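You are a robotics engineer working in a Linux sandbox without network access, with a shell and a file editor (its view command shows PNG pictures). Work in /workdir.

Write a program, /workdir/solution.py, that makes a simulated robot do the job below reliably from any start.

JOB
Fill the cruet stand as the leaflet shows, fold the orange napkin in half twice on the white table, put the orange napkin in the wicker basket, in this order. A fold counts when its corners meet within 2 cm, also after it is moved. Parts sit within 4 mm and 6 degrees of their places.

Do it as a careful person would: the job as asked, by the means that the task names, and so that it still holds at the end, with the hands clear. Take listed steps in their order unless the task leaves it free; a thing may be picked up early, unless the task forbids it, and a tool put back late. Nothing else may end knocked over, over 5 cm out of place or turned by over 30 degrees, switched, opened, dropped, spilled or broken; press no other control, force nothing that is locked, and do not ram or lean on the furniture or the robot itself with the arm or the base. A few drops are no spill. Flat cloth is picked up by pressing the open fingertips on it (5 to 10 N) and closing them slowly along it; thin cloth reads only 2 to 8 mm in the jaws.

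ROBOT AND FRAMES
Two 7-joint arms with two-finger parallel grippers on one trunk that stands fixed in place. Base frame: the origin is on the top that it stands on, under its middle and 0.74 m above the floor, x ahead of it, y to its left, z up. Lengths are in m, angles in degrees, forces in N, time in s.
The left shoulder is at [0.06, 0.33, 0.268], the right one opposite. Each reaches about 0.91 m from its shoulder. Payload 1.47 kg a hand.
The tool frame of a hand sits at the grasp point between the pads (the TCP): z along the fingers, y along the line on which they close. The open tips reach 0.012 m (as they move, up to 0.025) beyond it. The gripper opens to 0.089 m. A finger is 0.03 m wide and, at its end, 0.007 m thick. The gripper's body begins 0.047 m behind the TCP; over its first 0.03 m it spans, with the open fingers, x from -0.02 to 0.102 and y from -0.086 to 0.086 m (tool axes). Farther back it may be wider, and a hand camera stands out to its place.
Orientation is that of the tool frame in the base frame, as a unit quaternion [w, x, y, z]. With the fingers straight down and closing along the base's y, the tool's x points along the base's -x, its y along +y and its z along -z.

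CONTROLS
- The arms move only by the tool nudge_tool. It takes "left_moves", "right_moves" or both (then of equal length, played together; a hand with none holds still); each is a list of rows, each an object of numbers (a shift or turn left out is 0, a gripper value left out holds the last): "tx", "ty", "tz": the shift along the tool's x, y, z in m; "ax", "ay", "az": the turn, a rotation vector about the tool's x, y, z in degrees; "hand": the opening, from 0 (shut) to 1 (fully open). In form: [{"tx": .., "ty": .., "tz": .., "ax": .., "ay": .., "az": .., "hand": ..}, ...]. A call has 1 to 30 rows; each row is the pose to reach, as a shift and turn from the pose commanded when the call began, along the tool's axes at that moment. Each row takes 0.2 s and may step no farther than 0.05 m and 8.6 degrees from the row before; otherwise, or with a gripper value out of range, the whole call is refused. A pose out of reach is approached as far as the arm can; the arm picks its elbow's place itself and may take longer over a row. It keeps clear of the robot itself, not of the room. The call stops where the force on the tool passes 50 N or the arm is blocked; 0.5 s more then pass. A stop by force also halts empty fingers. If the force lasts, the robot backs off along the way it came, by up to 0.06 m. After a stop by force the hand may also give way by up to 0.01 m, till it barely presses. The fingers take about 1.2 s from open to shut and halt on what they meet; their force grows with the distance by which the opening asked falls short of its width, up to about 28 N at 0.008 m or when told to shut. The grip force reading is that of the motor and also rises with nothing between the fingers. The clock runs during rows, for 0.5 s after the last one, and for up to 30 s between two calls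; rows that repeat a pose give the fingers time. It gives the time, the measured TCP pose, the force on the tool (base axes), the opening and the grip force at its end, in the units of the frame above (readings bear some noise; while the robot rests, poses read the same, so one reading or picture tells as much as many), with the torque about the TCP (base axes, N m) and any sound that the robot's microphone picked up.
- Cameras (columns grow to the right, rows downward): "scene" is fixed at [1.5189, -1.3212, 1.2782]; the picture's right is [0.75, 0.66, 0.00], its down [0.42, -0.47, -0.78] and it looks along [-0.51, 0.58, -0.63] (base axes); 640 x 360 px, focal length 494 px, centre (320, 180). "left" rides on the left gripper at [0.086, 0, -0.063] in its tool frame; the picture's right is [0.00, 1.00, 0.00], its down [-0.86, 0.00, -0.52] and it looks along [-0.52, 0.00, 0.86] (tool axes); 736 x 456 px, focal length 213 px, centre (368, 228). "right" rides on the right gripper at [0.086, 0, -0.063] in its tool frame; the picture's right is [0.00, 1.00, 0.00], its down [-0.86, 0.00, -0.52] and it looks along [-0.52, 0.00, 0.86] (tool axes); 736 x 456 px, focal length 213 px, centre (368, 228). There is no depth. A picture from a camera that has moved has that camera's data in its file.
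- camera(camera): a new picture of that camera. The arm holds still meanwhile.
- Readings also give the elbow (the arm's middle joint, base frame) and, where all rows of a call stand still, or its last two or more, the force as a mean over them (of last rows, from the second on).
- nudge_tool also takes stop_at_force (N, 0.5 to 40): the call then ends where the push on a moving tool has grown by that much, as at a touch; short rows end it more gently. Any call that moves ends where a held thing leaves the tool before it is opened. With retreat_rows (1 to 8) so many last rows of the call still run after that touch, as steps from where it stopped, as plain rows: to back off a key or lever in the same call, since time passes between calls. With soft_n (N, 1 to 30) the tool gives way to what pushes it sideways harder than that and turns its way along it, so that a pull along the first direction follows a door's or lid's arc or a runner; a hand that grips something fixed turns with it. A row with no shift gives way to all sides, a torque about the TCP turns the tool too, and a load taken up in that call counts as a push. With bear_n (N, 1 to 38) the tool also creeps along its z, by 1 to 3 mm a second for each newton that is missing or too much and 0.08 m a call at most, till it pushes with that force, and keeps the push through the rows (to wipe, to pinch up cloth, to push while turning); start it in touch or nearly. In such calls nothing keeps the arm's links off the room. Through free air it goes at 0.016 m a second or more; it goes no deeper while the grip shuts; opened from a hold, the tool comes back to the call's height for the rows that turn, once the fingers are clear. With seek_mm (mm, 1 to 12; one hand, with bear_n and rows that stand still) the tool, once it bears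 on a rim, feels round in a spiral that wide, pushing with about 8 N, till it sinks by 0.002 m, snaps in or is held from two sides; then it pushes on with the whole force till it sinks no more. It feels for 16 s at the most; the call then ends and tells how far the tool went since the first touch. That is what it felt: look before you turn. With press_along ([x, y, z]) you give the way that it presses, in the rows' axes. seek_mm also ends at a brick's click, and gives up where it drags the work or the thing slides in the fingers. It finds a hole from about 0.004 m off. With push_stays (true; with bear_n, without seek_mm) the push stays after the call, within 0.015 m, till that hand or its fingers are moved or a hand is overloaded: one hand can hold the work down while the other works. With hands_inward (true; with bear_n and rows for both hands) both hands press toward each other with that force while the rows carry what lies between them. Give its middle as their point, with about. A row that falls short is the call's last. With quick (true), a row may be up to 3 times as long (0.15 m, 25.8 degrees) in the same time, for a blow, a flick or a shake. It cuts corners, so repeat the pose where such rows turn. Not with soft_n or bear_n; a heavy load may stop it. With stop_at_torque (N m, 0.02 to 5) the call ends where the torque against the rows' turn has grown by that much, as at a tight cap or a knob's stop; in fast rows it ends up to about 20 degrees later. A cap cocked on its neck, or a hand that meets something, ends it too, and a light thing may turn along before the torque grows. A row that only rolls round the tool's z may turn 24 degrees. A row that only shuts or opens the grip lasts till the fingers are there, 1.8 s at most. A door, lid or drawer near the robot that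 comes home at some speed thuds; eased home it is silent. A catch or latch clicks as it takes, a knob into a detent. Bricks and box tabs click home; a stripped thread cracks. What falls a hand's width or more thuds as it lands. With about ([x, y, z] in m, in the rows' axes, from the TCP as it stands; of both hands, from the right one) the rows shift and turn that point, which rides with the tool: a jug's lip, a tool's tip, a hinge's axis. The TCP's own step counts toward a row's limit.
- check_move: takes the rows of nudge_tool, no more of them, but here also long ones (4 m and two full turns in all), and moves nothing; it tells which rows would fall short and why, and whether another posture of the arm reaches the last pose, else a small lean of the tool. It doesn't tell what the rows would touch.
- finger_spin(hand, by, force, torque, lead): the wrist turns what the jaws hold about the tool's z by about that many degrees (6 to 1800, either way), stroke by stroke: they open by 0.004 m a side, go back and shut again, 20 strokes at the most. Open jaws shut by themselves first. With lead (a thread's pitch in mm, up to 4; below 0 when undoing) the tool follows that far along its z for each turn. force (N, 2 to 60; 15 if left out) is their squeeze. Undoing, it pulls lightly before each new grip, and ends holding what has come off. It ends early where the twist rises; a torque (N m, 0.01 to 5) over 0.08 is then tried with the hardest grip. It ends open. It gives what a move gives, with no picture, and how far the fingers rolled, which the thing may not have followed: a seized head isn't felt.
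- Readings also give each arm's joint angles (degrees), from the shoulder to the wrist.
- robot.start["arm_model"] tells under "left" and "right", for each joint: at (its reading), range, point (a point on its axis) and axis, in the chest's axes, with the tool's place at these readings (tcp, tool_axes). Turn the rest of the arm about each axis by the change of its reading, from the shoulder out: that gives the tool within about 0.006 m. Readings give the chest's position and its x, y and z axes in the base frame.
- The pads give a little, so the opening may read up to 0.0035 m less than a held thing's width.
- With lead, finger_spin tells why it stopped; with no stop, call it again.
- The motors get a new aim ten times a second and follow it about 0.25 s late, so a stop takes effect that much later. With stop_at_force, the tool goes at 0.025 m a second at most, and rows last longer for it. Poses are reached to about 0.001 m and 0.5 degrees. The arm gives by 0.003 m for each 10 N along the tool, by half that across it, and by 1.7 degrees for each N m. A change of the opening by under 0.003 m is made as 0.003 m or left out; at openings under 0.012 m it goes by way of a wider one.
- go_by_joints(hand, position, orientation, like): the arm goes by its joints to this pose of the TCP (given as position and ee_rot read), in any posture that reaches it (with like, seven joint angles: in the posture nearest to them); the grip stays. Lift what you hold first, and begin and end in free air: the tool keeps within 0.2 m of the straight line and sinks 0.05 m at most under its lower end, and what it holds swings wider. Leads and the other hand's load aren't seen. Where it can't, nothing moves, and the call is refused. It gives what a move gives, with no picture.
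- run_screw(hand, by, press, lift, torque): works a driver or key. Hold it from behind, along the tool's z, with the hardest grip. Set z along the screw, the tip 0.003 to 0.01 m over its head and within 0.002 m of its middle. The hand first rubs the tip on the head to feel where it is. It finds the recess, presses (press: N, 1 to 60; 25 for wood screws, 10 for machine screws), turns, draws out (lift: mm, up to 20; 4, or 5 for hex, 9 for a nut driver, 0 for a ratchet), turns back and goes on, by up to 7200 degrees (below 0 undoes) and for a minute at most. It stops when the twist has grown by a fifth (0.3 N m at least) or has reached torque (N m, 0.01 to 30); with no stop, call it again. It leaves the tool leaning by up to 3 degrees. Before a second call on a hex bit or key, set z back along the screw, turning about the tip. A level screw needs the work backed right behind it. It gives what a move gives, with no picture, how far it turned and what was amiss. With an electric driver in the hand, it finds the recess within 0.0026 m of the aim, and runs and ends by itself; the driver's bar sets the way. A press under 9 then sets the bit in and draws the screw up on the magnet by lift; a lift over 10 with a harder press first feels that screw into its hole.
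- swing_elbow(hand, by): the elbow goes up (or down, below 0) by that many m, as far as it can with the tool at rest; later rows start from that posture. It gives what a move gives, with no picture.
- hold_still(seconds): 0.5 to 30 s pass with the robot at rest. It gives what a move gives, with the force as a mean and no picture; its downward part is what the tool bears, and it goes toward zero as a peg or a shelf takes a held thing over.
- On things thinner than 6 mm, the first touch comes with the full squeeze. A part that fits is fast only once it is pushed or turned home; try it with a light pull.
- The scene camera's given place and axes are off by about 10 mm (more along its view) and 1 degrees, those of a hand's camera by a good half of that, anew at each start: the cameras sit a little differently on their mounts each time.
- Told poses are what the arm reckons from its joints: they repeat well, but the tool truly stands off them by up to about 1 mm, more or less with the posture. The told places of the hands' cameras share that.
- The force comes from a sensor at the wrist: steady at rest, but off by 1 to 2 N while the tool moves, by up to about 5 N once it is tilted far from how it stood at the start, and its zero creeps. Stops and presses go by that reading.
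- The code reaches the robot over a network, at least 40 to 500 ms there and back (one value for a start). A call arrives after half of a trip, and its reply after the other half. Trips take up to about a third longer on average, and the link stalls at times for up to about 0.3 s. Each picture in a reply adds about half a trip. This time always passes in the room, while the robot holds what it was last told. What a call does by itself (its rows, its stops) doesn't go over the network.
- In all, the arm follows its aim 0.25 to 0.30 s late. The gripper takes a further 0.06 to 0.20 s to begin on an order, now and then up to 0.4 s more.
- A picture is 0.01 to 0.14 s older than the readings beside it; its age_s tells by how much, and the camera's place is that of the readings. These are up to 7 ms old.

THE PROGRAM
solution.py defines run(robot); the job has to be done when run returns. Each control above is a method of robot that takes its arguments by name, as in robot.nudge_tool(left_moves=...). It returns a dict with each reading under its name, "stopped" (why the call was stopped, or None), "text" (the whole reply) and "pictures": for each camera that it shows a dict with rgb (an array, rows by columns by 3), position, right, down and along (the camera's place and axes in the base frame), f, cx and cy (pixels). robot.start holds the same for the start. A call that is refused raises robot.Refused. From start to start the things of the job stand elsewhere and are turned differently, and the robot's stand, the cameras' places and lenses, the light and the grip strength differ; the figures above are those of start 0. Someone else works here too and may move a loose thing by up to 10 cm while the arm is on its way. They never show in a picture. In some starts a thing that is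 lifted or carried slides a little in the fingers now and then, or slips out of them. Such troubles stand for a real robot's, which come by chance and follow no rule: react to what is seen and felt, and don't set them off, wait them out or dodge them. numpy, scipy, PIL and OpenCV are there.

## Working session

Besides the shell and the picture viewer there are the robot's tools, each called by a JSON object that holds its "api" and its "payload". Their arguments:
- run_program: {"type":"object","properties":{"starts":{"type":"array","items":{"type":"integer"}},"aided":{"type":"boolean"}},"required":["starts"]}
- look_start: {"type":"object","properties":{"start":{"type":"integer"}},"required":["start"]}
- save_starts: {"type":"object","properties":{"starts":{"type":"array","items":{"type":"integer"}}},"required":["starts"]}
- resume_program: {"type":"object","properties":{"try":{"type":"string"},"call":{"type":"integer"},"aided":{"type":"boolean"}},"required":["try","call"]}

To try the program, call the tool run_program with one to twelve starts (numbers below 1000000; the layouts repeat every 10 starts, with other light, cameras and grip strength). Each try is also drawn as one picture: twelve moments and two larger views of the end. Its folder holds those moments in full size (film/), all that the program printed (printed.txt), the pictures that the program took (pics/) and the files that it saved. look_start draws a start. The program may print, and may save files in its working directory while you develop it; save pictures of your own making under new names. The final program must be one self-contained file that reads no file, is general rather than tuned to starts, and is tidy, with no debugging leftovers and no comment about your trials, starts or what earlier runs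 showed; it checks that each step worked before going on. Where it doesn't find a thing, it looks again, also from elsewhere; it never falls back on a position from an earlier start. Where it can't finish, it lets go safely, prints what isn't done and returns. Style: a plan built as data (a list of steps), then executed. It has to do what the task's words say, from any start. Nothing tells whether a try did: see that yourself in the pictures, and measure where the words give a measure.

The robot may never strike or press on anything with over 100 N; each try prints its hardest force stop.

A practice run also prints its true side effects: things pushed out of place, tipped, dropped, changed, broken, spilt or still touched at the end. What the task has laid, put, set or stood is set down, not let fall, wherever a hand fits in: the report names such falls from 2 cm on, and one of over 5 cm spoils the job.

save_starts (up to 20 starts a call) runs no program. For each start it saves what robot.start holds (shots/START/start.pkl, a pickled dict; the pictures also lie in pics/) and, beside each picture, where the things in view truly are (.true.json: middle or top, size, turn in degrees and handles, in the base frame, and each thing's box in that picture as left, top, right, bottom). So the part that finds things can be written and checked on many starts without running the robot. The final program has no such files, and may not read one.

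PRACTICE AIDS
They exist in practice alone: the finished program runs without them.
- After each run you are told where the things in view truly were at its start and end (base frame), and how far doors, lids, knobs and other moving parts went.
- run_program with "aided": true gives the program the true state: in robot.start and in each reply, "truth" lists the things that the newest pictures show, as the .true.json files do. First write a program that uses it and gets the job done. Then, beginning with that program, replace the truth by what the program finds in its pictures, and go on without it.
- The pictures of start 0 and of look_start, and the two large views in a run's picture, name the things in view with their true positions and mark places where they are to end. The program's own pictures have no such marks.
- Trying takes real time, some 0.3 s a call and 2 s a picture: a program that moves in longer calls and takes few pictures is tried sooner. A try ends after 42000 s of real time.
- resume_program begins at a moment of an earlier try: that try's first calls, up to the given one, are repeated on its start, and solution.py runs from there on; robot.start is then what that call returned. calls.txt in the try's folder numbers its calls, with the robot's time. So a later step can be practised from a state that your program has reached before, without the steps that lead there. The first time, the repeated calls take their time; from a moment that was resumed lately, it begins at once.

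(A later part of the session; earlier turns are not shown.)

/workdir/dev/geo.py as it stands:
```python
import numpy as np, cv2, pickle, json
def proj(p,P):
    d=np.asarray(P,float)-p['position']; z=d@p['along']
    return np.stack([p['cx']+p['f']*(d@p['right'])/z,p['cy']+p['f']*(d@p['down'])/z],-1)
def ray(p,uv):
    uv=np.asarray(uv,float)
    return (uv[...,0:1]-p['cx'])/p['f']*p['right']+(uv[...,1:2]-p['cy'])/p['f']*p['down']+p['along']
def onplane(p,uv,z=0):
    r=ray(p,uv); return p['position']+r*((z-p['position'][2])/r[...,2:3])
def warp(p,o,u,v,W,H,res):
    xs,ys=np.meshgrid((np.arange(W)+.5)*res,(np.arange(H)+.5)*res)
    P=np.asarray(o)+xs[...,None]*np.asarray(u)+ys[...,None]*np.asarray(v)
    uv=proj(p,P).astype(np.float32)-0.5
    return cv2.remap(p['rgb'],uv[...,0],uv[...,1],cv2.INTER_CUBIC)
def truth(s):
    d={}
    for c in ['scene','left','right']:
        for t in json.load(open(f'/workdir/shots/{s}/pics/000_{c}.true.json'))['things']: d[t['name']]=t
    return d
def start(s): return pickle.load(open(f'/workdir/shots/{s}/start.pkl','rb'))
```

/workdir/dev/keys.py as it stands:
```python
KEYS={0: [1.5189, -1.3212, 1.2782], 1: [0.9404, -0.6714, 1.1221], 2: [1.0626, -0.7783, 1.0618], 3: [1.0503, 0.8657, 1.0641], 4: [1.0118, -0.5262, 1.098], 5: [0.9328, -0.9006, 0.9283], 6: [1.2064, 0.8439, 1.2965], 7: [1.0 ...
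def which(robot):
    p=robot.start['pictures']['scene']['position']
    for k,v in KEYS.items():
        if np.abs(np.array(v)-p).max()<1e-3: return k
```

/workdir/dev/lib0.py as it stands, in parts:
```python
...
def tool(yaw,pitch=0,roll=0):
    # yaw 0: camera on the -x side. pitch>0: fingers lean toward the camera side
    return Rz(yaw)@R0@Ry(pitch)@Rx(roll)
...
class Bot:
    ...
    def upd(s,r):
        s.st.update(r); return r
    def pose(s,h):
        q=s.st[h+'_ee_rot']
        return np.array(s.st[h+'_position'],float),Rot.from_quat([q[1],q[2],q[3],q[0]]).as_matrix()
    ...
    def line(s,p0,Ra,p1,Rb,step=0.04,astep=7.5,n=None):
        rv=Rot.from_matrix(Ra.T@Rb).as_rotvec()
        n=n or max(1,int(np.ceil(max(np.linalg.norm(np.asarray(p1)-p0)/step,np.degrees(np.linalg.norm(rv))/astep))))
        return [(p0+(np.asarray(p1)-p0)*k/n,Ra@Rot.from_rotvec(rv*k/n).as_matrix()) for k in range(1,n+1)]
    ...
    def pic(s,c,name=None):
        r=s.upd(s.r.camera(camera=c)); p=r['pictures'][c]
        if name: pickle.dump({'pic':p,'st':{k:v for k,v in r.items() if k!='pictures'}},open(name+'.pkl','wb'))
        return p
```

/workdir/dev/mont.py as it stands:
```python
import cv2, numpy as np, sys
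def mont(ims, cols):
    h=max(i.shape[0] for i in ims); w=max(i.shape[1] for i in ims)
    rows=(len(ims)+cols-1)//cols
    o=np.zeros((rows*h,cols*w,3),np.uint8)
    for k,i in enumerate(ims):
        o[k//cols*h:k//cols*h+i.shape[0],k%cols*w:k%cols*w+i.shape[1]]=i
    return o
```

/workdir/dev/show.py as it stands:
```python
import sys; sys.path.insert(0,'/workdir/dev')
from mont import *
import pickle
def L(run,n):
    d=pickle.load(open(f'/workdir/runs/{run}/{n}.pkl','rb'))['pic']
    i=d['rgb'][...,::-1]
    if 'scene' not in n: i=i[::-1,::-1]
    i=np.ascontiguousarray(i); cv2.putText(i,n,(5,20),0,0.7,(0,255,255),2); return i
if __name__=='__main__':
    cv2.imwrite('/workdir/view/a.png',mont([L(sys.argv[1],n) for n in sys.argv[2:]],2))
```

View /workdir/view/a.png

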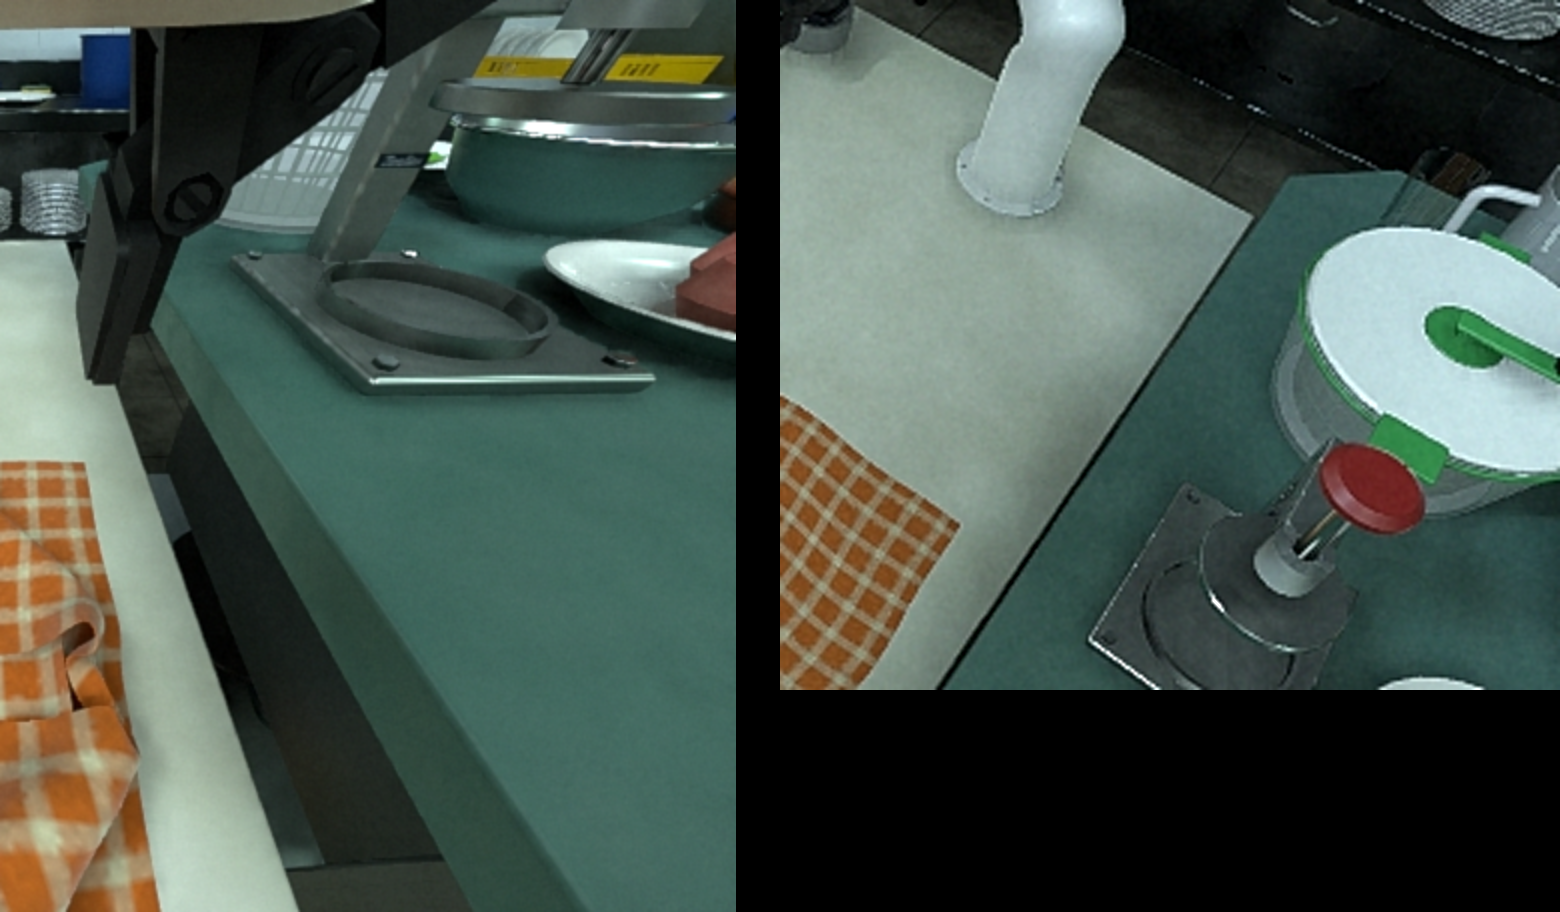

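```bash
cd /workdir; python3 - <<'E'
import sys; sys.path.insert(0,'/workdir/dev')
from geo import *
for z in [0.08,0.1,0.11,0.12,0.13,0.14,0.16]:
    out=[]
    p=start(7)['pictures']['scene']; out.append(onplane(p,[[380+(1283-780)/3,130+180/3],[380+(947-780)/3,130+690/3]],z))
    p=pickle.load(open('/workdir/runs/004_start0/s5_left.pkl','rb'))['pic']; out.append(onplane(p,[[736-(368+170/2),456-305/2],[736-(368+580/2),456-910/2]],z))
    print(z,np.round(np.vstack(out)[:,:2],3).tolist())
st=start(0)
for h in ['left','right']:
    m=st['arm_model'][h]; P=np.array(m['point']); A=np.array(m['axis'])
    print(h,np.linalg.norm(P[3]-P[0]),np.linalg.norm(P[4]-P[3]),np.linalg.norm(P[6]-P[4]),np.linalg.norm(np.array(m['tcp'])-P[6]), np.linalg.norm(P[2]-P[0]))
E
```

```text
0.08 [[-0.071, 0.603], [0.649, 0.601], [0.352, 0.62], [0.751, 0.622]]
0.1 [[-0.049, 0.602], [0.657, 0.601], [0.396, 0.601], [0.75, 0.603]]
0.11 [[-0.038, 0.602], [0.661, 0.6], [0.417, 0.592], [0.75, 0.594]]
0.12 [[-0.027, 0.602], [0.665, 0.6], [0.439, 0.583], [0.75, 0.584]]
0.13 [[-0.016, 0.601], [0.669, 0.6], [0.461, 0.573], [0.75, 0.575]]
0.14 [[-0.005, 0.601], [0.673, 0.6], [0.483, 0.564], [0.75, 0.565]]
0.16 [[0.017, 0.601], [0.681, 0.599], [0.527, 0.545], [0.749, 0.547]]
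left 0.2976706065435417 0.3511448276708629 0.12323461364405704 0.1498 0.29302634693829155
right 0.2977298439861211 0.3511440729956865 0.12322962306198942 0.1498016355050905 0.2930362946803689
```

```bash
cd /workdir; cat > dev/lib1.py <<'E'
TIP=0.025
SH={'left':np.array([0.06,0.33,0.268]),'right':np.array([0.06,-0.33,0.268])}
def vec(a): return np.array([np.cos(np.radians(a)),np.sin(np.radians(a))])
def ang(v): return np.degrees(np.arctan2(v[1],v[0]))
def orient(cam,lean=(0,0)):
    # cam: direction of the camera side; lean: vector (deg) toward which the wrist leans
    return Rot.from_rotvec([-lean[1],lean[0],0],degrees=True).as_matrix()@tool(cam+180)
def tcp(tip,R): return np.asarray(tip,float)-TIP*R[:,2]
def stretch(h,p,R):
    z=R[:,2]; a=p-0.247*z-SH[h]; ax=a@z; r=np.linalg.norm(a-ax*z)
    return np.hypot(ax,r-0.076)
def nap(r):
    for t in r.get('truth') or []:
        if t['name']=='orange napkin': return t
def look(b,tag,cams=('scene',)):
    t=None
    for c in cams:
        b.pic(c,f'{tag}_{c}'); t=nap(b.st) or t
    print(tag,'t',b.st['time_s'],t and (t.get('own_corners'),t.get('top_z'),t.get('lies_open')), 'op',b.st['left_opening'],b.st['right_opening'])
    return t
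def both(b,ways,step=0.03,astep=7.5,hand=None,**kw):
    """ways: list of dict hand->(tip,R)"""
    hs=list(ways[0]); cur={h:b.pose(h) for h in hs}; cur={h:(p+TIP*R[:,2],R) for h,(p,R) in cur.items()}
    P={h:[] for h in hs}
    for w in ways:
        n=max(len(b.line(*cur[h],*w[h],step,astep)) for h in hs)
        for h in hs:
            P[h]+=[(tcp(p,R),R) for p,R in b.line(*cur[h],*w[h],n=n)]; cur[h]=(np.asarray(w[h][0],float),w[h][1])
    N=len(P[hs[0]]); k=int(np.ceil(N/21)); m=int(np.ceil(N/k))
    for i in range(0,N,m):
        r=b.upd(b.r.nudge_tool(**{h+'_moves':b.rows(h,P[h][i:i+m],[hand]*m) for h in hs},**kw))
        if r['stopped']: print('stopped',r['stopped']); break
    for h in hs:
        p,R=b.pose(h); e=(p-P[h][-1][0])*1000
        if np.linalg.norm(e)>3: print(' short',h,np.round(e,1),b.st[h+'_joint angles'],r['text'][:200].split('time_s')[0])
    return r
def turn_to(b,goals):
    """goals hand->(tip,cam,lean): go there turning the way that joint 7 allows"""
    seq={}
    for h,(tip,cam,lean) in goals.items():
        p,R=b.pose(h); p=p+TIP*R[:,2]
        c0=ang(R[:2,0]); d0=ang(p[:2]-SH[h][:2]); d1=ang(np.asarray(tip[:2])-SH[h][:2])
        j7=b.st[h+'_joint angles'][6]; rel0=j7 if h=='left' else -j7
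        rel1=(cam-d1+180)%360-180
        est=rel1-rel0+d1-d0; dc=cam-c0; dc+=360*round((est-dc)/360)
        l0=-np.degrees(np.arcsin(R[:2,2]))
        seq[h]=[(p+(np.asarray(tip)-p)*k/6,orient(c0+dc*k/6,l0+(np.asarray(lean)-l0)*k/6)) for k in range(1,7)]
    return both(b,[{h:seq[h][k] for h in seq} for k in range(6)],step=0.045,astep=8)
def pinch2(b,G,op,force=7,n=5):
    both(b,[{h:([*p,0.04],R) for h,(p,R) in G.items()},{h:([*p,0.012],R) for h,(p,R) in G.items()}],hand=op/0.089,step=0.04)
    both(b,[{h:([*p,0.003+0.008*np.hypot(*R[:2,2])],R) for h,(p,R) in G.items()}])
    rows=[{}]*3+[{'hand':float(v)} for v in np.linspace(op/0.089,0,n+1)[1:]]+[{'hand':0.0}]
    t=b.st['time_s']
    r=b.upd(b.r.nudge_tool(**{h+'_moves':rows for h in G},bear_n=force))
    for h in G:
        p,R=b.pose(h); print(' pinched',h,r['stopped'],np.round(p+TIP*R[:,2],4),r[h+'_wrist_force'],r[h+'_opening'],r[h+'_finger_force'],r[h+'_joint angles'],round(r['time_s']-t,1))
E
cat > dev/e3.py <<'E'
def run(robot):
    k=which(robot); b=Bot(robot)
    V={0:dict(op=0.03,ins=0.018,flip=True),10:dict(op=0.03,ins=0.018,flip=False),
       5:dict(op=0.022,ins=0.014,flip=True),7:dict(op=0.04,ins=0.018,flip=True),
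       9:dict(op=0.03,ins=0.010,flip=False),8:dict(op=0.03,ins=0.025,flip=True)}[k]
    print(V)
    T={t['name']:t for t in robot.start['truth']}
    t=T['orange napkin']; C=np.array(t['own_corners'])[:,:2]; c=C.mean(0)
    ix=[int(np.argmax((C-c)@np.array(d))) for d in [(-1,-1),(-1,1),(1,-1),(1,1)]]
    nr,nl,fr,fl=C[ix]; print('ix',ix)
    phi=ang(fr+fl-nr-nl); u=vec(phi); v=vec(phi+90); lat=0.015; ins=V['ins']; op=V['op']
    pr=nr+u*ins+v*lat; pl=nl+u*ins-v*lat
    both(b,[{h:([*b.pose(h)[0][:2],0.34],b.pose(h)[1]) for h in SH}],step=0.045)
    turn_to(b,{'right':([0.5,-0.12,0.33],phi+90,(0,0)),'left':([*pl,0.25],phi-90,(0,0))})
    Rr=orient(phi+90,-v*15); Rl=orient(phi-90)
    both(b,[{'right':([*pr,0.22],Rr),'left':([*pl,0.22],Rl)}],step=0.045)
    look(b,'s0',('left','right'))
    pinch2(b,{'right':(pr,Rr),'left':(pl,Rl)},op)
    look(b,'s1',('left','right'))
    W=np.linalg.norm(pl-pr); Lf=0.343-ins
    y0=np.clip(0.15,T['cruet stand']['centre'][1]+0.11+0.09,T['white table']['top'][1]+0.595-0.40)
    def at(s,z,extra=0): return {'right':([0.34+s,y0+lat-extra,z],orient(90,(0,-15))),'left':([0.34+s,y0+lat+W+extra,z],orient(-90))}
    up={'right':([*pr,0.03],Rr),'left':([*pl,0.03],Rl)}
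    if V['flip']:
        both(b,[up,at(0.03,0.25),at(-0.02,Lf+0.03)])
        look(b,'s2',('left','right','scene'))
        both(b,[at(0.02,Lf-0.005),at(0.2,0.155)],step=0.025)
        t=look(b,'s3',('left','right','scene'))
        C=np.array(t['own_corners'])[:,:2]; fr,fl=C[ix[2]],C[ix[3]]
        phi=ang(fl-fr)-90; u=vec(phi); v=vec(phi+90); m=(fr+fl)/2
        def at2(s,z): return {'right':([*(m+u*s-v*W/2),z],orient(phi+90,-v*15)),'left':([*(m+u*s+v*W/2),z],orient(phi-90))}
        both(b,[at2(0.08,0.11),at2(0.03,0.04),at2(ins*0.6,0.008)],step=0.025)
        e=ins*0.6
    else:
        both(b,[up,at(0.03,0.06),at(-0.02,0.14),at(0.0,0.16)])
        t=look(b,'s3',('left','right','scene'))
        C=np.array(t['own_corners'])[:,:2]; fr,fl=C[ix[2]],C[ix[3]]
        phi=ang(fl-fr)-90; u=vec(phi); v=vec(phi+90); m=(fr+fl)/2
        def at2(s,z): return {'right':([*(m+u*s-v*W/2),z],orient(phi+90,-v*15)),'left':([*(m+u*s+v*W/2),z],orient(phi-90))}
        both(b,[at2(-0.09,0.11),at2(-0.03,0.04),at2(-0.005,0.008)],step=0.025)
        e=-0.005
    look(b,'s4',('left','right'))
    both(b,[at2(e,0.008)]*3+[at2(e,0.03),at2(e,0.15)],hand=op/0.089,step=0.04)
    t=look(b,'s5',('left','right','scene'))
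    C=np.array(t['own_corners'])[:,:2]; print('miss',np.round(1000*(C[ix[0]]-C[ix[2]])),np.round(1000*(C[ix[1]]-C[ix[3]])),t['corners'])
E
cat dev/lib0.py dev/keys.py dev/lib1.py dev/e3.py > solution.py
```

```text
(no output)
```

{"api": "run_program", "payload": {"starts": [0,10,5,7,8,9], "aided": true}}

```text
start 0: the program ran to its end; ended at 33 s after 26 calls; force stops 0; side effects: none; picture: runs/005_start0/film.png
truly, at the start (base frame, m): cruet stand middle [0.485, -0.145, 0.082], turned 90.0 degrees; table oil bottle middle [0.676, -0.338, 0.068], turned 81.0 degrees; green sauce bottle middle [0.765, -0.353, 0.068], turned 81.0 degrees; table vinegar bottle middle [0.587, -0.323, 0.068], turned 81.0 degrees; table salt shaker middle [0.629, -0.406, 0.037], turned 81.0 degrees; table pepper shaker middle [0.767, -0.429, 0.037], turned 81.0 degrees; table paprika shaker middle [0.56, -0.394, 0.037], turned 81.0 degrees; toothpick holder middle [0.698, -0.418, 0.037], turned 81.0 degrees; orange napkin middle [0.663, 0.375, 0.0], its own corners [[0.838, 0.196, 0.001], [0.839, 0.54, 0.001], [0.497, 0.547, 0.001], [0.496, 0.203, 0.001]], 100% lying open; white table top [0.39, -0.025, 0.0], turned 90.0 degrees; wicker basket inside top [0.7, 0.006, 0.004], turned 94.0 degrees; cruet leaflet middle [0.229, -0.368, 0.133], turned 86.0 degrees
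truly, at the end (base frame, m): cruet stand middle [0.485, -0.145, 0.082], turned 90.0 degrees; table oil bottle middle [0.676, -0.338, 0.068], turned 81.0 degrees; green sauce bottle middle [0.765, -0.353, 0.068], turned 81.0 degrees; table vinegar bottle middle [0.587, -0.323, 0.068], turned 81.0 degrees; table salt shaker middle [0.629, -0.406, 0.037], turned 81.0 degrees; table pepper shaker middle [0.767, -0.429, 0.037], turned 81.0 degrees; table paprika shaker middle [0.56, -0.394, 0.037], turned 81.0 degrees; toothpick holder middle [0.698, -0.418, 0.037], turned 81.0 degrees; orange napkin middle [0.362, 0.17, 0.01], its own corners [[0.322, 0.186, 0.002], [0.456, 0.247, 0.001], [0.362, 0.132, 0.001], [0.234, 0.137, 0.001]], 28% lying open; white table top [0.39, -0.025, 0.0], turned 90.0 degrees; wicker basket inside top [0.7, 0.006, 0.004], turned 94.0 degrees; wicker basket middle [0.7, 0.006, 0.019], turned 94.0 degrees
truly, parts that move: burger press plunger slides from 0 (shut) to 85 (open) mm: -0 at the start, -0 to -0 on the way, -0 at the end; salad spinner lid turns from 0 (shut) to 105 (open) degrees: -0 at the start, -0 to -0 on the way, -0 at the end; salad spinner basket turns from 0 (shut) to 360 (open) degrees: -0 at the start, -0 to -0 on the way, -0 at the end; fork drawer slides from 0 (shut) to 352 (open) mm: 0 at the start, 0 to 0 on the way, 0 at the end; salad spinner crank turns from 0 (shut) to 360 (open) degrees: -0 at the start, -0 to -0 on the way, -0 at the end
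{'op': 0.03, 'ins': 0.018, 'flip': True}
ix [3, 2, 0, 1]
s0 t 11.5 ([[0.838, 0.196, 0.001], [0.839, 0.54, 0.001], [0.497, 0.547, 0.001], [0.496, 0.203, 0.001]], 0.002, 1.0) op 0.0888 0.0888
 short left [1.6 2.8 9.2] [20.3, 31.2, -44.9, 121.4, 33.3, 38.9, -137.4] 
 pinched right None [0.515  0.2215 0.0028] [0.0, -0.3, 5.9] 0.0016 27.7 [65.9, 57.5, -27.8, 72.4, 45.2, 48.6, -65.5] 3.6
 pinched left None [0.515  0.5327 0.0131] [-1.4, -0.4, 7.2] 0.0 21.4 [19.4, 30.9, -44.4, 120.9, 33.0, 40.3, -138.0] 3.6
s1 t 18.0 ([[0.819, 0.181, 0.001], [0.824, 0.526, 0.001], [0.482, 0.528, 0.001], [0.51, 0.207, 0.0]], 0.016, 1.0) op 0.0 0.0016
 short right [ 0.8  1.5 -4.1] [93.2, 6.7, -37.0, 90.0, 12.5, 73.0, -35.6] 
 short left [ 2.7  3.6 -0.7] [22.3, -41.5, -32.6, 119.8, -20.4, 97.1, -95.8] 
s2 t 21.8 ([[0.259, 0.173, 0.051], [0.453, 0.249, 0.001], [0.317, 0.134, 0.067], [0.313, 0.153, 0.344]], 0.354, 0.24) op 0.0 0.0016
s3 t 25.4 ([[0.324, 0.185, 0.004], [0.456, 0.248, 0.001], [0.365, 0.131, 0.003], [0.533, 0.153, 0.147]], 0.157, 0.27) op 0.0 0.0016
s4 t 29.9 ([[0.322, 0.186, 0.002], [0.456, 0.247, 0.001], [0.362, 0.132, 0.001], [0.237, 0.141, 0.001]], 0.036, 0.26) op 0.0 0.0016
s5 t 32.1 ([[0.322, 0.186, 0.002], [0.456, 0.247, 0.001], [0.362, 0.132, 0.001], [0.234, 0.137, 0.001]], 0.036, 0.28) op 0.03 0.0296
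miss [-88. -49.] [ -94. -115.] [[0.23, 0.121, 0.002], [0.418, 0.075, 0.014], [0.456, 0.247, 0.001], [0.287, 0.271, 0.01]]

start 10: the program ran to its end; ended at 35 s after 22 calls; force stops 0; side effects: none; picture: runs/005_start10/film.png
truly, at the start (base frame, m): cruet stand middle [0.485, -0.145, 0.082], turned 90.0 degrees; table oil bottle middle [0.676, -0.338, 0.068], turned 81.0 degrees; green sauce bottle middle [0.765, -0.353, 0.068], turned 81.0 degrees; table vinegar bottle middle [0.587, -0.323, 0.068], turned 81.0 degrees; table salt shaker middle [0.629, -0.406, 0.037], turned 81.0 degrees; table pepper shaker middle [0.767, -0.429, 0.037], turned 81.0 degrees; table paprika shaker middle [0.56, -0.394, 0.037], turned 81.0 degrees; toothpick holder middle [0.698, -0.418, 0.037], turned 81.0 degrees; orange napkin middle [0.663, 0.375, 0.0], its own corners [[0.838, 0.196, 0.001], [0.839, 0.54, 0.001], [0.497, 0.547, 0.001], [0.496, 0.203, 0.001]], 100% lying open; white table top [0.39, -0.025, 0.0], turned 90.0 degrees; wicker basket inside top [0.7, 0.006, 0.004], turned 94.0 degrees; cruet leaflet middle [0.229, -0.368, 0.133], turned 86.0 degrees; wicker basket middle [0.7, 0.006, 0.019], turned 94.0 degrees
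truly, at the end (base frame, m): cruet stand middle [0.485, -0.145, 0.082], turned 90.0 degrees; table oil bottle middle [0.676, -0.338, 0.068], turned 81.0 degrees; green sauce bottle middle [0.765, -0.353, 0.068], turned 81.0 degrees; table vinegar bottle middle [0.587, -0.323, 0.068], turned 81.0 degrees; table salt shaker middle [0.629, -0.406, 0.037], turned 81.0 degrees; table pepper shaker middle [0.767, -0.429, 0.037], turned 81.0 degrees; table paprika shaker middle [0.56, -0.394, 0.037], turned 81.0 degrees; toothpick holder middle [0.698, -0.418, 0.037], turned 81.0 degrees; orange napkin middle [0.483, 0.228, 0.005], its own corners [[0.545, 0.062, 0.001], [0.608, 0.399, 0.001], [0.317, 0.276, 0.001], [0.512, 0.071, 0.002]], 57% lying open; white table top [0.39, -0.025, 0.0], turned 90.0 degrees; wicker basket inside top [0.7, 0.006, 0.004], turned 94.0 degrees; wicker basket middle [0.7, 0.006, 0.019], turned 94.0 degrees; burger press plunger middle [0.49, 0.72, 0.302], slid to -0.0 (shut 0.0, open 0.085)
truly, parts that move: burger press plunger slides from 0 (shut) to 85 (open) mm: -0 at the start, -0 to -0 on the way, -0 at the end; salad spinner lid turns from 0 (shut) to 105 (open) degrees: -0 at the start, -0 to -0 on the way, -0 at the end; salad spinner basket turns from 0 (shut) to 360 (open) degrees: -0 at the start, -0 to -0 on the way, -0 at the end; fork drawer slides from 0 (shut) to 352 (open) mm: 0 at the start, 0 to 0 on the way, 0 at the end; salad spinner crank turns from 0 (shut) to 360 (open) degrees: -0 at the start, -0 to -0 on the way, -0 at the end
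{'op': 0.03, 'ins': 0.018, 'flip': False}
ix [3, 2, 0, 1]
s0 t 13.2 ([[0.838, 0.196, 0.001], [0.839, 0.54, 0.001], [0.497, 0.547, 0.001], [0.496, 0.203, 0.001]], 0.002, 1.0) op 0.0887 0.0887
 short left [1.9 3.3 9.2] [8.5, 26.4, -32.6, 122.4, 22.2, 35.4, -129.8] 
 pinched right None [0.5152 0.2218 0.0027] [-0.9, -0.7, 7.1] 0.002 21.8 [35.8, 55.2, 17.7, 74.1, -6.5, 40.8, -39.3] 4.0
 pinched left None [0.5151 0.5327 0.0132] [-0.6, 1.6, 7.3] 0.0 17.7 [7.6, 26.4, -32.0, 121.5, 22.2, 37.7, -130.3] 4.0
s1 t 21.9 ([[0.821, 0.183, 0.001], [0.824, 0.528, 0.001], [0.482, 0.527, 0.001], [0.514, 0.209, 0.0]], 0.023, 0.98) op 0.0 0.002
 short right [ 0.8 -1.4 -3.5] [31.0, 13.7, 28.2, 113.9, 2.6, 41.7, -33.9] 
 short left [-0.7  0.7 -3. ] [6.4, -32.1, -32.7, 149.8, -19.0, 59.8, -102.8] 
s3 t 26.1 ([[0.535, 0.063, 0.001], [0.612, 0.397, 0.001], [0.278, 0.374, 0.001], [0.34, 0.15, 0.15]], 0.174, 0.75) op 0.0 0.002
s4 t 31.0 ([[0.545, 0.062, 0.001], [0.608, 0.399, 0.001], [0.317, 0.276, 0.001], [0.53, 0.065, 0.002]], 0.034, 0.57) op 0.0 0.002
s5 t 34.0 ([[0.545, 0.062, 0.001], [0.608, 0.399, 0.001], [0.317, 0.276, 0.001], [0.512, 0.071, 0.002]], 0.033, 0.57) op 0.03 0.03
miss [-33.   9.] [-291. -123.] [[0.41, 0.104, 0.017], [0.545, 0.062, 0.001], [0.608, 0.399, 0.001], [0.454, 0.401, 0.004]]

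start 5: the program crashed; ended at 40 s after 22 calls; force stops 0; side effects: none; picture: runs/005_start5/film.png
truly, at the start (base frame, m): cruet stand middle [0.485, -0.095, 0.082], turned 90.0 degrees; table oil bottle middle [0.651, -0.292, 0.068], turned 80.0 degrees; green sauce bottle middle [0.739, -0.307, 0.068], turned 80.0 degrees; table vinegar bottle middle [0.562, -0.276, 0.068], turned 80.0 degrees; table salt shaker middle [0.603, -0.36, 0.037], turned 80.0 degrees; table pepper shaker middle [0.741, -0.384, 0.037], turned 80.0 degrees; table paprika shaker middle [0.534, -0.348, 0.037], turned 80.0 degrees; toothpick holder middle [0.672, -0.372, 0.037], turned 80.0 degrees; orange napkin middle [0.665, 0.389, 0.0], its own corners [[0.834, 0.204, 0.001], [0.846, 0.547, 0.001], [0.505, 0.567, 0.001], [0.492, 0.223, 0.001]], 100% lying open; white table top [0.39, 0.025, 0.0], turned 90.0 degrees; wicker basket inside top [0.706, -0.007, 0.004], turned 98.0 degrees; cruet leaflet middle [0.249, -0.325, 0.133], turned 100.0 degrees
truly, at the end (base frame, m): cruet stand middle [0.485, -0.095, 0.082], turned 90.0 degrees; table oil bottle middle [0.651, -0.292, 0.068], turned 80.0 degrees; green sauce bottle middle [0.739, -0.307, 0.068], turned 80.0 degrees; table vinegar bottle middle [0.562, -0.276, 0.068], turned 80.0 degrees; table salt shaker middle [0.603, -0.36, 0.037], turned 80.0 degrees; table pepper shaker middle [0.741, -0.384, 0.037], turned 80.0 degrees; table paprika shaker middle [0.534, -0.348, 0.037], turned 80.0 degrees; toothpick holder middle [0.672, -0.372, 0.037], turned 80.0 degrees; orange napkin middle [0.653, 0.382, 0.0], its own corners [[0.811, 0.191, 0.001], [0.839, 0.534, 0.001], [0.5, 0.56, 0.001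], [0.479, 0.224, 0.001]], 100% lying open; white table top [0.39, 0.025, 0.0], turned 90.0 degrees; wicker basket inside top [0.706, -0.007, 0.004], turned 98.0 degrees; wicker basket middle [0.706, -0.007, 0.019], turned 98.0 degrees; burger press plunger middle [0.49, 0.77, 0.302], slid to -0.0 (shut 0.0, open 0.085)
truly, parts that move: burger press plunger slides from 0 (shut) to 85 (open) mm: -0 at the start, -0 to -0 on the way, -0 at the end; salad spinner lid turns from 0 (shut) to 105 (open) degrees: -0 at the start, -0 to -0 on the way, -0 at the end; salad spinner basket turns from 0 (shut) to 360 (open) degrees: -0 at the start, -0 to -0 on the way, -0 at the end
{'op': 0.022, 'ins': 0.014, 'flip': True}
ix [3, 2, 0, 1]
s0 t 12.0 ([[0.834, 0.204, 0.001], [0.846, 0.547, 0.001], [0.505, 0.567, 0.001], [0.492, 0.223, 0.001]], 0.002, 1.0) op 0.0888 0.0888
 pinched right None [0.5085 0.2419 0.0034] [-0.8, -0.2, 7.7] 0.0012 0.1 [42.0, 56.5, 11.5, 70.0, -0.5, 42.1, -38.8] 12.7
 pinched left None [0.5201 0.5519 0.0006] [-0.6, -0.2, 7.0] 0.0 23.7 [11.2, 32.7, -38.3, 117.7, 31.8, 40.0, -141.0] 12.7
s1 t 28.2 ([[0.809, 0.191, 0.001], [0.843, 0.533, 0.001], [0.509, 0.565, 0.0], [0.493, 0.224, 0.001]], 0.013, 1.0) op 0.0 0.0012
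stopped stopped in row 3 (right hand): the held thing left the tool; the commanded pose is now the measured one
 short right [ 161.1   57.1 -295.7] [40.6, 44.1, 12.9, 81.8, 0.1, 43.0, -38.0] 
 short left [ 169.6   58.9 -293.7] [19.4, 18.6, -46.5, 124.9, 19.6, 43.8, -132.6] 
s2 t 30.1 ([[0.811, 0.191, 0.001], [0.839, 0.534, 0.001], [0.5, 0.56, 0.001], [0.479, 0.224, 0.001]], 0.004, 1.0) op 0.0 0.0
s3 t 37.5 ([[0.811, 0.191, 0.001], [0.839, 0.534, 0.001], [0.5, 0.56, 0.001], [0.479, 0.224, 0.001]], 0.004, 1.0) op 0.0 0.0
Traceback (most recent call last):
  File "solution.py", line 144, in run
    both(b,[at2(0.08,0.11),at2(0.03,0.04),at2(ins*0.6,0.008)],step=0.025)
    ~~~~^^^^^^^^^^^^^^^^^^^^^^^^^^^^^^^^^^^^^^^^^^^^^^^^^^^^^^^^^^^^^^^^^
  File "solution.py", line 87, in both
    r=b.upd(b.r.nudge_tool(**{h+'_moves':b.rows(h,P[h][i:i+m],[hand]*m) for h in hs},**kw))
            ~~~~~~~~~~~~~~^^^^^^^^^^^^^^^^^^^^^^^^^^^^^^^^^^^^^^^^^^^^^^^^^^^^^^^^^^^^^^^^
Refused: row 1 steps farther than a row can; nothing moved

start 7: the program ran to its end; ended at 35 s after 26 calls; force stops 0; side effects: none; picture: runs/005_start7/film.png
truly, at the start (base frame, m): cruet stand middle [0.485, -0.145, 0.082], turned 90.0 degrees; table oil bottle middle [0.654, -0.334, 0.068], turned 94.0 degrees; green sauce bottle middle [0.744, -0.328, 0.068], turned 94.0 degrees; table vinegar bottle middle [0.565, -0.341, 0.068], turned 94.0 degrees; table salt shaker middle [0.625, -0.412, 0.037], turned 94.0 degrees; table pepper shaker middle [0.764, -0.402, 0.037], turned 94.0 degrees; table paprika shaker middle [0.555, -0.416, 0.037], turned 94.0 degrees; toothpick holder middle [0.694, -0.407, 0.037], turned 94.0 degrees; orange napkin middle [0.653, 0.349, 0.0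], its own corners [[0.836, 0.179, 0.001], [0.821, 0.522, 0.001], [0.479, 0.513, 0.001], [0.494, 0.17, 0.001]], 100% lying open; white table top [0.39, -0.025, 0.0], turned 90.0 degrees; wicker basket inside top [0.694, -0.009, 0.004], turned 88.0 degrees
truly, at the end (base frame, m): cruet stand middle [0.485, -0.145, 0.082], turned 90.0 degrees; table oil bottle middle [0.654, -0.334, 0.068], turned 94.0 degrees; green sauce bottle middle [0.744, -0.328, 0.068], turned 94.0 degrees; table vinegar bottle middle [0.565, -0.341, 0.068], turned 94.0 degrees; table salt shaker middle [0.625, -0.412, 0.037], turned 94.0 degrees; table pepper shaker middle [0.764, -0.402, 0.037], turned 94.0 degrees; table paprika shaker middle [0.555, -0.416, 0.037], turned 94.0 degrees; toothpick holder middle [0.694, -0.407, 0.037], turned 94.0 degrees; orange napkin middle [0.429, 0.322, 0.003], its own corners [[0.373, 0.145, 0.001], [0.356, 0.485, 0.001], [0.341, 0.479, 0.001], [0.363, 0.146, 0.001]], 53% lying open; white table top [0.39, -0.025, 0.0], turned 90.0 degrees; wicker basket inside top [0.694, -0.009, 0.004], turned 88.0 degrees; burger press plunger middle [0.49, 0.72, 0.302], slid to -0.0 (shut 0.0, open 0.085); salad spinner basket middle [0.2, 0.755, 0.169], turned to -0.0 degrees (shut 0.0, open 360.0); salad spinner middle [0.191, 0.755, 0.187], turned 90.0 degrees; salad spinner lid middle [0.205, 0.755, 0.255], turned to -0.0 degrees (shut 0.0, open 105.0); wicker basket middle [0.694, -0.009, 0.019], turned 88.0 degrees
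truly, parts that move: burger press plunger slides from 0 (shut) to 85 (open) mm: -0 at the start, -0 to -0 on the way, -0 at the end; salad spinner lid turns from 0 (shut) to 105 (open) degrees: -0 at the start, -0 to -0 on the way, -0 at the end; salad spinner basket turns from 0 (shut) to 360 (open) degrees: -0 at the start, -0 to -0 on the way, -0 at the end; salad spinner crank turns from 0 (shut) to 360 (open) degrees: -0 at the start, -0 to -0 on the way, -0 at the end
{'op': 0.04, 'ins': 0.018, 'flip': True}
ix [3, 2, 0, 1]
 short right [ 2.5 -0.6  1.9] [36.4, 35.3, 13.0, 69.3, 3.2, 65.3, -46.0] 
s0 t 12.4 ([[0.836, 0.179, 0.001], [0.821, 0.522, 0.001], [0.479, 0.513, 0.001], [0.494, 0.17, 0.001]], 0.002, 1.0) op 0.0888 0.0888
 pinched right None [0.5134 0.189  0.0037] [0.0, -1.6, 6.8] 0.002 24.9 [37.6, 49.4, 11.2, 82.7, 4.2, 37.9, -50.6] 4.2
 pinched left None [0.4993 0.4986 0.0006] [-1.0, -0.6, 7.3] 0.002 25.2 [13.4, 24.3, -33.6, 127.9, 24.1, 33.5, -126.7] 4.2
s1 t 20.4 ([[0.818, 0.177, 0.001], [0.804, 0.52, 0.001], [0.499, 0.513, 0.001], [0.514, 0.175, 0.001]], 0.018, 0.98) op 0.002 0.002
 short right [ 1.8 -0.9 -4.4] [41.2, 5.0, 18.4, 91.2, 6.7, 71.5, -32.1] 
 short left [ 0.   0.7 -3.3] [13.0, -39.3, -27.2, 121.6, -16.6, 94.7, -99.9] 
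s2 t 24.4 ([[0.33, 0.146, 0.04], [0.33, 0.49, 0.043], [0.319, 0.492, 0.352], [0.321, 0.15, 0.348]], 0.367, 0.08) op 0.002 0.002
s3 t 28.3 ([[0.369, 0.146, 0.001], [0.369, 0.488, 0.001], [0.54, 0.493, 0.155], [0.539, 0.151, 0.152]], 0.17, 0.53) op 0.002 0.002
s4 t 31.7 ([[0.373, 0.145, 0.001], [0.356, 0.486, 0.001], [0.378, 0.488, 0.007], [0.378, 0.146, 0.006]], 0.024, 0.46) op 0.002 0.002
s5 t 34.1 ([[0.373, 0.145, 0.001], [0.356, 0.485, 0.001], [0.341, 0.479, 0.001], [0.363, 0.146, 0.001]], 0.019, 0.53) op 0.04 0.04
miss [-10.   1.] [-15.  -6.] [[0.336, 0.48, 0.016], [0.363, 0.146, 0.001], [0.523, 0.162, 0.001], [0.495, 0.5, 0.019]]

start 8: the program ran to its end; ended at 41 s after 26 calls; force stops 0; side effects: none; picture: runs/005_start8/film.png
truly, at the start (base frame, m): cruet stand middle [0.472, -0.242, 0.082], turned 89.0 degrees; table oil bottle middle [0.676, -0.435, 0.068], turned 96.0 degrees; green sauce bottle middle [0.765, -0.425, 0.068], turned 96.0 degrees; table vinegar bottle middle [0.586, -0.445, 0.068], turned 96.0 degrees; table salt shaker middle [0.649, -0.514, 0.037], turned 96.0 degrees; table pepper shaker middle [0.788, -0.498, 0.037], turned 96.0 degrees; table paprika shaker middle [0.58, -0.521, 0.037], turned 96.0 degrees; toothpick holder middle [0.719, -0.506, 0.037], turned 96.0 degrees; orange napkin middle [0.638, 0.286, 0.0], its own corners [[0.808, 0.102, 0.001], [0.818, 0.445, 0.001], [0.477, 0.463, 0.001], [0.466, 0.119, 0.001]], 100% lying open; white table top [0.39, -0.125, 0.0], turned 90.0 degrees; wicker basket inside top [0.697, -0.11, 0.004], turned 100.0 degrees; cruet leaflet middle [0.269, -0.472, 0.133], turned 95.0 degrees; wicker basket middle [0.697, -0.11, 0.019], turned 100.0 degrees
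truly, at the end (base frame, m): cruet stand middle [0.472, -0.242, 0.082], turned 89.0 degrees; table oil bottle middle [0.676, -0.435, 0.068], turned 96.0 degrees; green sauce bottle middle [0.765, -0.425, 0.068], turned 96.0 degrees; table vinegar bottle middle [0.586, -0.445, 0.068], turned 96.0 degrees; table salt shaker middle [0.649, -0.514, 0.037], turned 96.0 degrees; table pepper shaker middle [0.788, -0.498, 0.037], turned 96.0 degrees; table paprika shaker middle [0.58, -0.521, 0.037], turned 96.0 degrees; toothpick holder middle [0.719, -0.506, 0.037], turned 96.0 degrees; orange napkin middle [0.638, 0.285, 0.0], its own corners [[0.807, 0.102, 0.001], [0.818, 0.446, 0.001], [0.476, 0.461, 0.001], [0.474, 0.12, 0.001]], 100% lying open; white table top [0.39, -0.125, 0.0], turned 90.0 degrees; wicker basket inside top [0.697, -0.11, 0.004], turned 100.0 degrees; wicker basket middle [0.697, -0.11, 0.019], turned 100.0 degrees; burger press plunger middle [0.49, 0.62, 0.302], slid to -0.0 (shut 0.0, open 0.085); fork drawer middle [0.68, 0.803, -0.004], slid to 0.0 (shut 0.0, open 0.352)
truly, parts that move: burger press plunger slides from 0 (shut) to 85 (open) mm: -0 at the start, -0 to -0 on the way, -0 at the end; salad spinner lid turns from 0 (shut) to 105 (open) degrees: -0 at the start, -0 to -0 on the way, -0 at the end; salad spinner basket turns from 0 (shut) to 360 (open) degrees: -0 at the start, -0 to -0 on the way, -0 at the end; salad spinner crank turns from 0 (shut) to 360 (open) degrees: -0 at the start, -0 to -0 on the way, -0 at the end; fork drawer slides from 0 (shut) to 352 (open) mm: 0 at the start, 0 to 0 on the way, 0 at the end
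{'op': 0.03, 'ins': 0.025, 'flip': True}
ix [3, 2, 0, 1]
s0 t 13.2 ([[0.808, 0.102, 0.001], [0.818, 0.445, 0.001], [0.477, 0.463, 0.001], [0.466, 0.119, 0.001]], 0.002, 1.0) op 0.0888 0.0888
 short left [2.5 1.7 9.8] [-14.1, 16.4, -0.6, 132.1, -1.3, 30.3, -106.0] 
 pinched right None [0.4934 0.1358 0.0044] [-1.0, -1.5, 7.0] 0.0 19.7 [37.1, 39.4, 8.6, 100.1, 9.4, 29.7, -51.8] 4.0
 pinched left None [0.5019 0.4472 0.0132] [0.1, -0.1, 7.8] 0.0 20.7 [-14.8, 16.5, 0.0, 131.5, -0.4, 31.9, -107.3] 4.0
s1 t 22.2 ([[0.807, 0.102, 0.001], [0.818, 0.445, 0.001], [0.477, 0.462, 0.001], [0.485, 0.12, 0.0]], 0.011, 1.0) op 0.0 0.0
 short right [ 1.7 -1.5 -4. ] [36.6, -8.8, 15.1, 106.8, 12.4, 70.6, -41.0] 
 short left [-0.9  2.1 -2.7] [-14.7, -39.4, -0.8, 127.3, 0.1, 92.4, -105.5] 
s2 t 27.0 ([[0.807, 0.102, 0.001], [0.818, 0.446, 0.001], [0.476, 0.461, 0.001], [0.474, 0.12, 0.001]], 0.002, 1.0) op 0.0 0.0
s3 t 32.2 ([[0.807, 0.102, 0.001], [0.818, 0.446, 0.001], [0.476, 0.461, 0.001], [0.474, 0.12, 0.001]], 0.002, 1.0) op 0.0 0.0
 short right [-144.7  -18.8  129.2] [28.7, 68.3, 7.3, 24.5, 6.4, 79.5, -59.6] 
 short left [-124.9  -17.6  126.4] [-9.4, 40.2, 3.4, 71.1, -2.7, 68.7, -96.6] 
s4 t 36.2 ([[0.807, 0.102, 0.001], [0.818, 0.446, 0.001], [0.476, 0.461, 0.001], [0.474, 0.12, 0.001]], 0.002, 1.0) op 0.0 0.0
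 short right [-143.4  -19.2  -14.6] [28.7, 69.1, 7.4, 23.4, 6.3, 79.7, -59.6] 
 short left [-100.5  -13.8  -40.2] [-9.2, 47.9, 3.4, 62.1, -3.0, 69.9, -97.1] 
s5 t 38.9 ([[0.807, 0.102, 0.001], [0.818, 0.446, 0.001], [0.476, 0.461, 0.001], [0.474, 0.12, 0.001]], 0.002, 1.0) op 0.03 0.03
miss [-333.   18.] [-342.   15.] [[0.474, 0.12, 0.001], [0.807, 0.102, 0.001], [0.818, 0.446, 0.001], [0.476, 0.461, 0.001]]

start 9: the program ran to its end; ended at 26 s after 22 calls; force stops 1, the hardest at 56 N; side effects: cruet set leaflet is still touched; picture: runs/005_start9/film.png
truly, at the start (base frame, m): cruet stand middle [0.464, -0.236, 0.082], turned 92.0 degrees; table oil bottle middle [0.669, -0.44, 0.068], turned 94.0 degrees; green sauce bottle middle [0.759, -0.433, 0.068], turned 94.0 degrees; table vinegar bottle middle [0.579, -0.446, 0.068], turned 94.0 degrees; table salt shaker middle [0.639, -0.517, 0.037], turned 94.0 degrees; table pepper shaker middle [0.779, -0.507, 0.037], turned 94.0 degrees; table paprika shaker middle [0.57, -0.522, 0.037], turned 94.0 degrees; toothpick holder middle [0.709, -0.512, 0.037], turned 94.0 degrees; orange napkin middle [0.611, 0.243, 0.0], its own corners [[0.772, 0.051, 0.001], [0.798, 0.394, 0.001], [0.458, 0.427, 0.001], [0.432, 0.084, 0.001]], 100% lying open; white table top [0.39, -0.125, 0.0], turned 90.0 degrees; wicker basket inside top [0.706, -0.089, 0.004], turned 88.0 degrees; cruet leaflet middle [0.261, -0.465, 0.133], turned 93.0 degrees
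truly, at the end (base frame, m): cruet stand middle [0.464, -0.236, 0.082], turned 92.0 degrees; table oil bottle middle [0.669, -0.44, 0.068], turned 94.0 degrees; green sauce bottle middle [0.759, -0.433, 0.068], turned 94.0 degrees; table vinegar bottle middle [0.579, -0.446, 0.068], turned 94.0 degrees; table salt shaker middle [0.639, -0.517, 0.037], turned 94.0 degrees; table pepper shaker middle [0.779, -0.507, 0.037], turned 94.0 degrees; table paprika shaker middle [0.57, -0.522, 0.037], turned 94.0 degrees; toothpick holder middle [0.709, -0.512, 0.037], turned 94.0 degrees; orange napkin middle [0.463, 0.319, 0.005], its own corners [[0.651, 0.187, 0.001], [0.495, 0.494, -0.003], [0.47, 0.483, 0.006], [0.377, 0.195, 0.014]], 56% lying open; white table top [0.39, -0.125, 0.0], turned 90.0 degrees; wicker basket inside top [0.706, -0.089, 0.004], turned 88.0 degrees; burger press plunger middle [0.49, 0.62, 0.302], slid to -0.0 (shut 0.0, open 0.085); wicker basket middle [0.706, -0.089, 0.019], turned 88.0 degrees; salad spinner basket middle [0.2, 0.655, 0.169], turned to -0.0 degrees (shut 0.0, open 360.0); salad spinner middle [0.191, 0.655, 0.187], turned 90.0 degrees; mince ball middle [0.515, 0.789, 0.153], turned 90.0 degrees
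truly, parts that move: burger press plunger slides from 0 (shut) to 85 (open) mm: -0 at the start, -0 to -0 on the way, -0 at the end; salad spinner lid turns from 0 (shut) to 105 (open) degrees: -0 at the start, -0 to -0 on the way, -0 at the end; salad spinner basket turns from 0 (shut) to 360 (open) degrees: -0 at the start, -0 to -0 on the way, -0 at the end
{'op': 0.03, 'ins': 0.01, 'flip': False}
ix [3, 2, 0, 1]
s0 t 11.1 ([[0.772, 0.051, 0.001], [0.798, 0.394, 0.001], [0.458, 0.427, 0.001], [0.432, 0.084, 0.001]], 0.002, 1.0) op 0.0888 0.0888
 pinched right None [0.444  0.1011 0.0039] [-0.9, 0.1, 7.3] 0.0 22.9 [28.4, 31.6, 18.0, 116.4, 1.2, 21.5, -42.3] 4.2
 pinched left None [0.469  0.4115 0.0014] [-0.1, -0.1, 7.4] 0.008 26.6 [6.5, 13.1, -17.0, 140.5, 9.3, 26.7, -113.6] 4.2
s1 t 18.0 ([[0.768, 0.065, 0.001], [0.776, 0.409, 0.001], [0.465, 0.426, 0.0], [0.442, 0.087, 0.0]], 0.015, 0.95) op 0.008 0.0
 short right [-0.1 -1.6 -4.2] [23.5, 0.5, 29.2, 128.6, 13.7, 39.9, -47.2] 
 short left [-1.4 -1.3 -3.4] [3.1, -35.4, -15.8, 155.2, -10.7, 59.9, -94.5] 
s3 t 20.9 ([[0.652, 0.188, 0.001], [0.495, 0.494, -0.003], [0.339, 0.404, 0.158], [0.314, 0.172, 0.001]], 0.167, 0.69) op 0.002 0.0
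stopped stopped in row 14 (right hand): the arm was blocked (upper arm on something outside); the commanded pose is now the measured one
 short right [-43.5 -24.4  60. ] [32.5, 71.9, 21.7, 29.7, -5.9, 76.5, -77.0] 
 short left [-42.7 -21.4  59.8] [1.0, 2.4, -18.7, 139.1, 0.8, 38.6, -81.3] 
s4 t 24.5 ([[0.651, 0.187, 0.001], [0.495, 0.494, -0.003], [0.452, 0.463, 0.069], [0.375, 0.196, 0.017]], 0.077, 0.56) op 0.002 0.0
stopped stopped in row 2 (left hand): the force on the tool passed its limit at 56 N (the readings are from after the stop); the commanded pose is now the measured one
 short right [-42.  -23.7 -79.9] [33.2, 73.6, 21.5, 26.1, -5.9, 78.1, -77.2] 
 short left [-35.9 -23.7 -87.1] [1.4, 3.6, -18.3, 139.0, 0.3, 36.5, -80.9] 
s5 t 25.6 ([[0.651, 0.187, 0.001], [0.495, 0.494, -0.003], [0.47, 0.483, 0.006], [0.377, 0.195, 0.014]], 0.029, 0.56) op 0.024 0.03
miss [-274.    8.] [-25. -11.] [[0.362, 0.426, 0.016], [0.348, 0.201, 0.001], [0.651, 0.187, 0.001], [0.495, 0.494, -0.003]]
```

```bash
cd /workdir; ls -la --time-style=full-iso runs/005*/s0_left.pkl runs/005*/printed.txt
```

```text
-rw-r--r-- 1 agent agent    1437 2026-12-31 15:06:34.510418244 +0000 runs/005_start0/printed.txt
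-rw-r--r-- 1 agent agent 1009894 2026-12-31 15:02:00.374430555 +0000 runs/005_start0/s0_left.pkl
-rw-r--r-- 1 agent agent    1296 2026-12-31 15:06:44.255710583 +0000 runs/005_start10/printed.txt
-rw-r--r-- 1 agent agent 1009894 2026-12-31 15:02:12.278430021 +0000 runs/005_start10/s0_left.pkl
-rw-r--r-- 1 agent agent    2001 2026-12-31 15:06:47.910417642 +0000 runs/005_start5/printed.txt
-rw-r--r-- 1 agent agent 1009894 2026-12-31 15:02:13.078429985 +0000 runs/005_start5/s0_left.pkl
-rw-r--r-- 1 agent agent    1429 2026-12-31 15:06:58.178417181 +0000 runs/005_start7/printed.txt
-rw-r--r-- 1 agent agent 1009894 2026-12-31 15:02:05.878430308 +0000 runs/005_start7/s0_left.pkl
-rw-r--r-- 1 agent agent    1729 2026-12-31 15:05:07.588186740 +0000 runs/005_start8/printed.txt
-rw-r--r-- 1 agent agent 1009894 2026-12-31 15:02:06.934430261 +0000 runs/005_start8/s0_left.pkl
-rw-r--r-- 1 agent agent    1841 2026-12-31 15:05:25.712776301 +0000 runs/005_start9/printed.txt
-rw-r--r-- 1 agent agent 1009894 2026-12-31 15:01:59.478430595 +0000 runs/005_start9/s0_left.pkl
```

```bash
cd /workdir; python3 - <<'E'
import sys; sys.path.insert(0,'dev')
from show import *
ims=[L('005_start0','s0_left'),L('005_start0','s1_left'),L('005_start0','s1_right'),L('005_start8','s1_right')]
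ims=[np.clip(i*1.3,0,255).astype(np.uint8) for i in ims]
cv2.imwrite('view/a.png',mont(ims,2))
ims=[L('005_start7',n) for n in ['s1_right','s2_scene','s3_right','s4_right','s5_right','s5_scene']]
cv2.imwrite('view/b.png',mont(ims,2))
d=pickle.load(open('runs/005_start0/s1_left.pkl','rb'))['st']; print(d['left_torque'],d['left_wrist_force'],d['left_ee_rot'])
d=pickle.load(open('runs/005_start8/s1_left.pkl','rb'))['st']; print(d['left_torque'],d['left_wrist_force'],d['left_ee_rot'])
E
```

```text
Traceback (most recent call last):
  File "<stdin>", line 8, in <module>
KeyError: 'left_torque'
```

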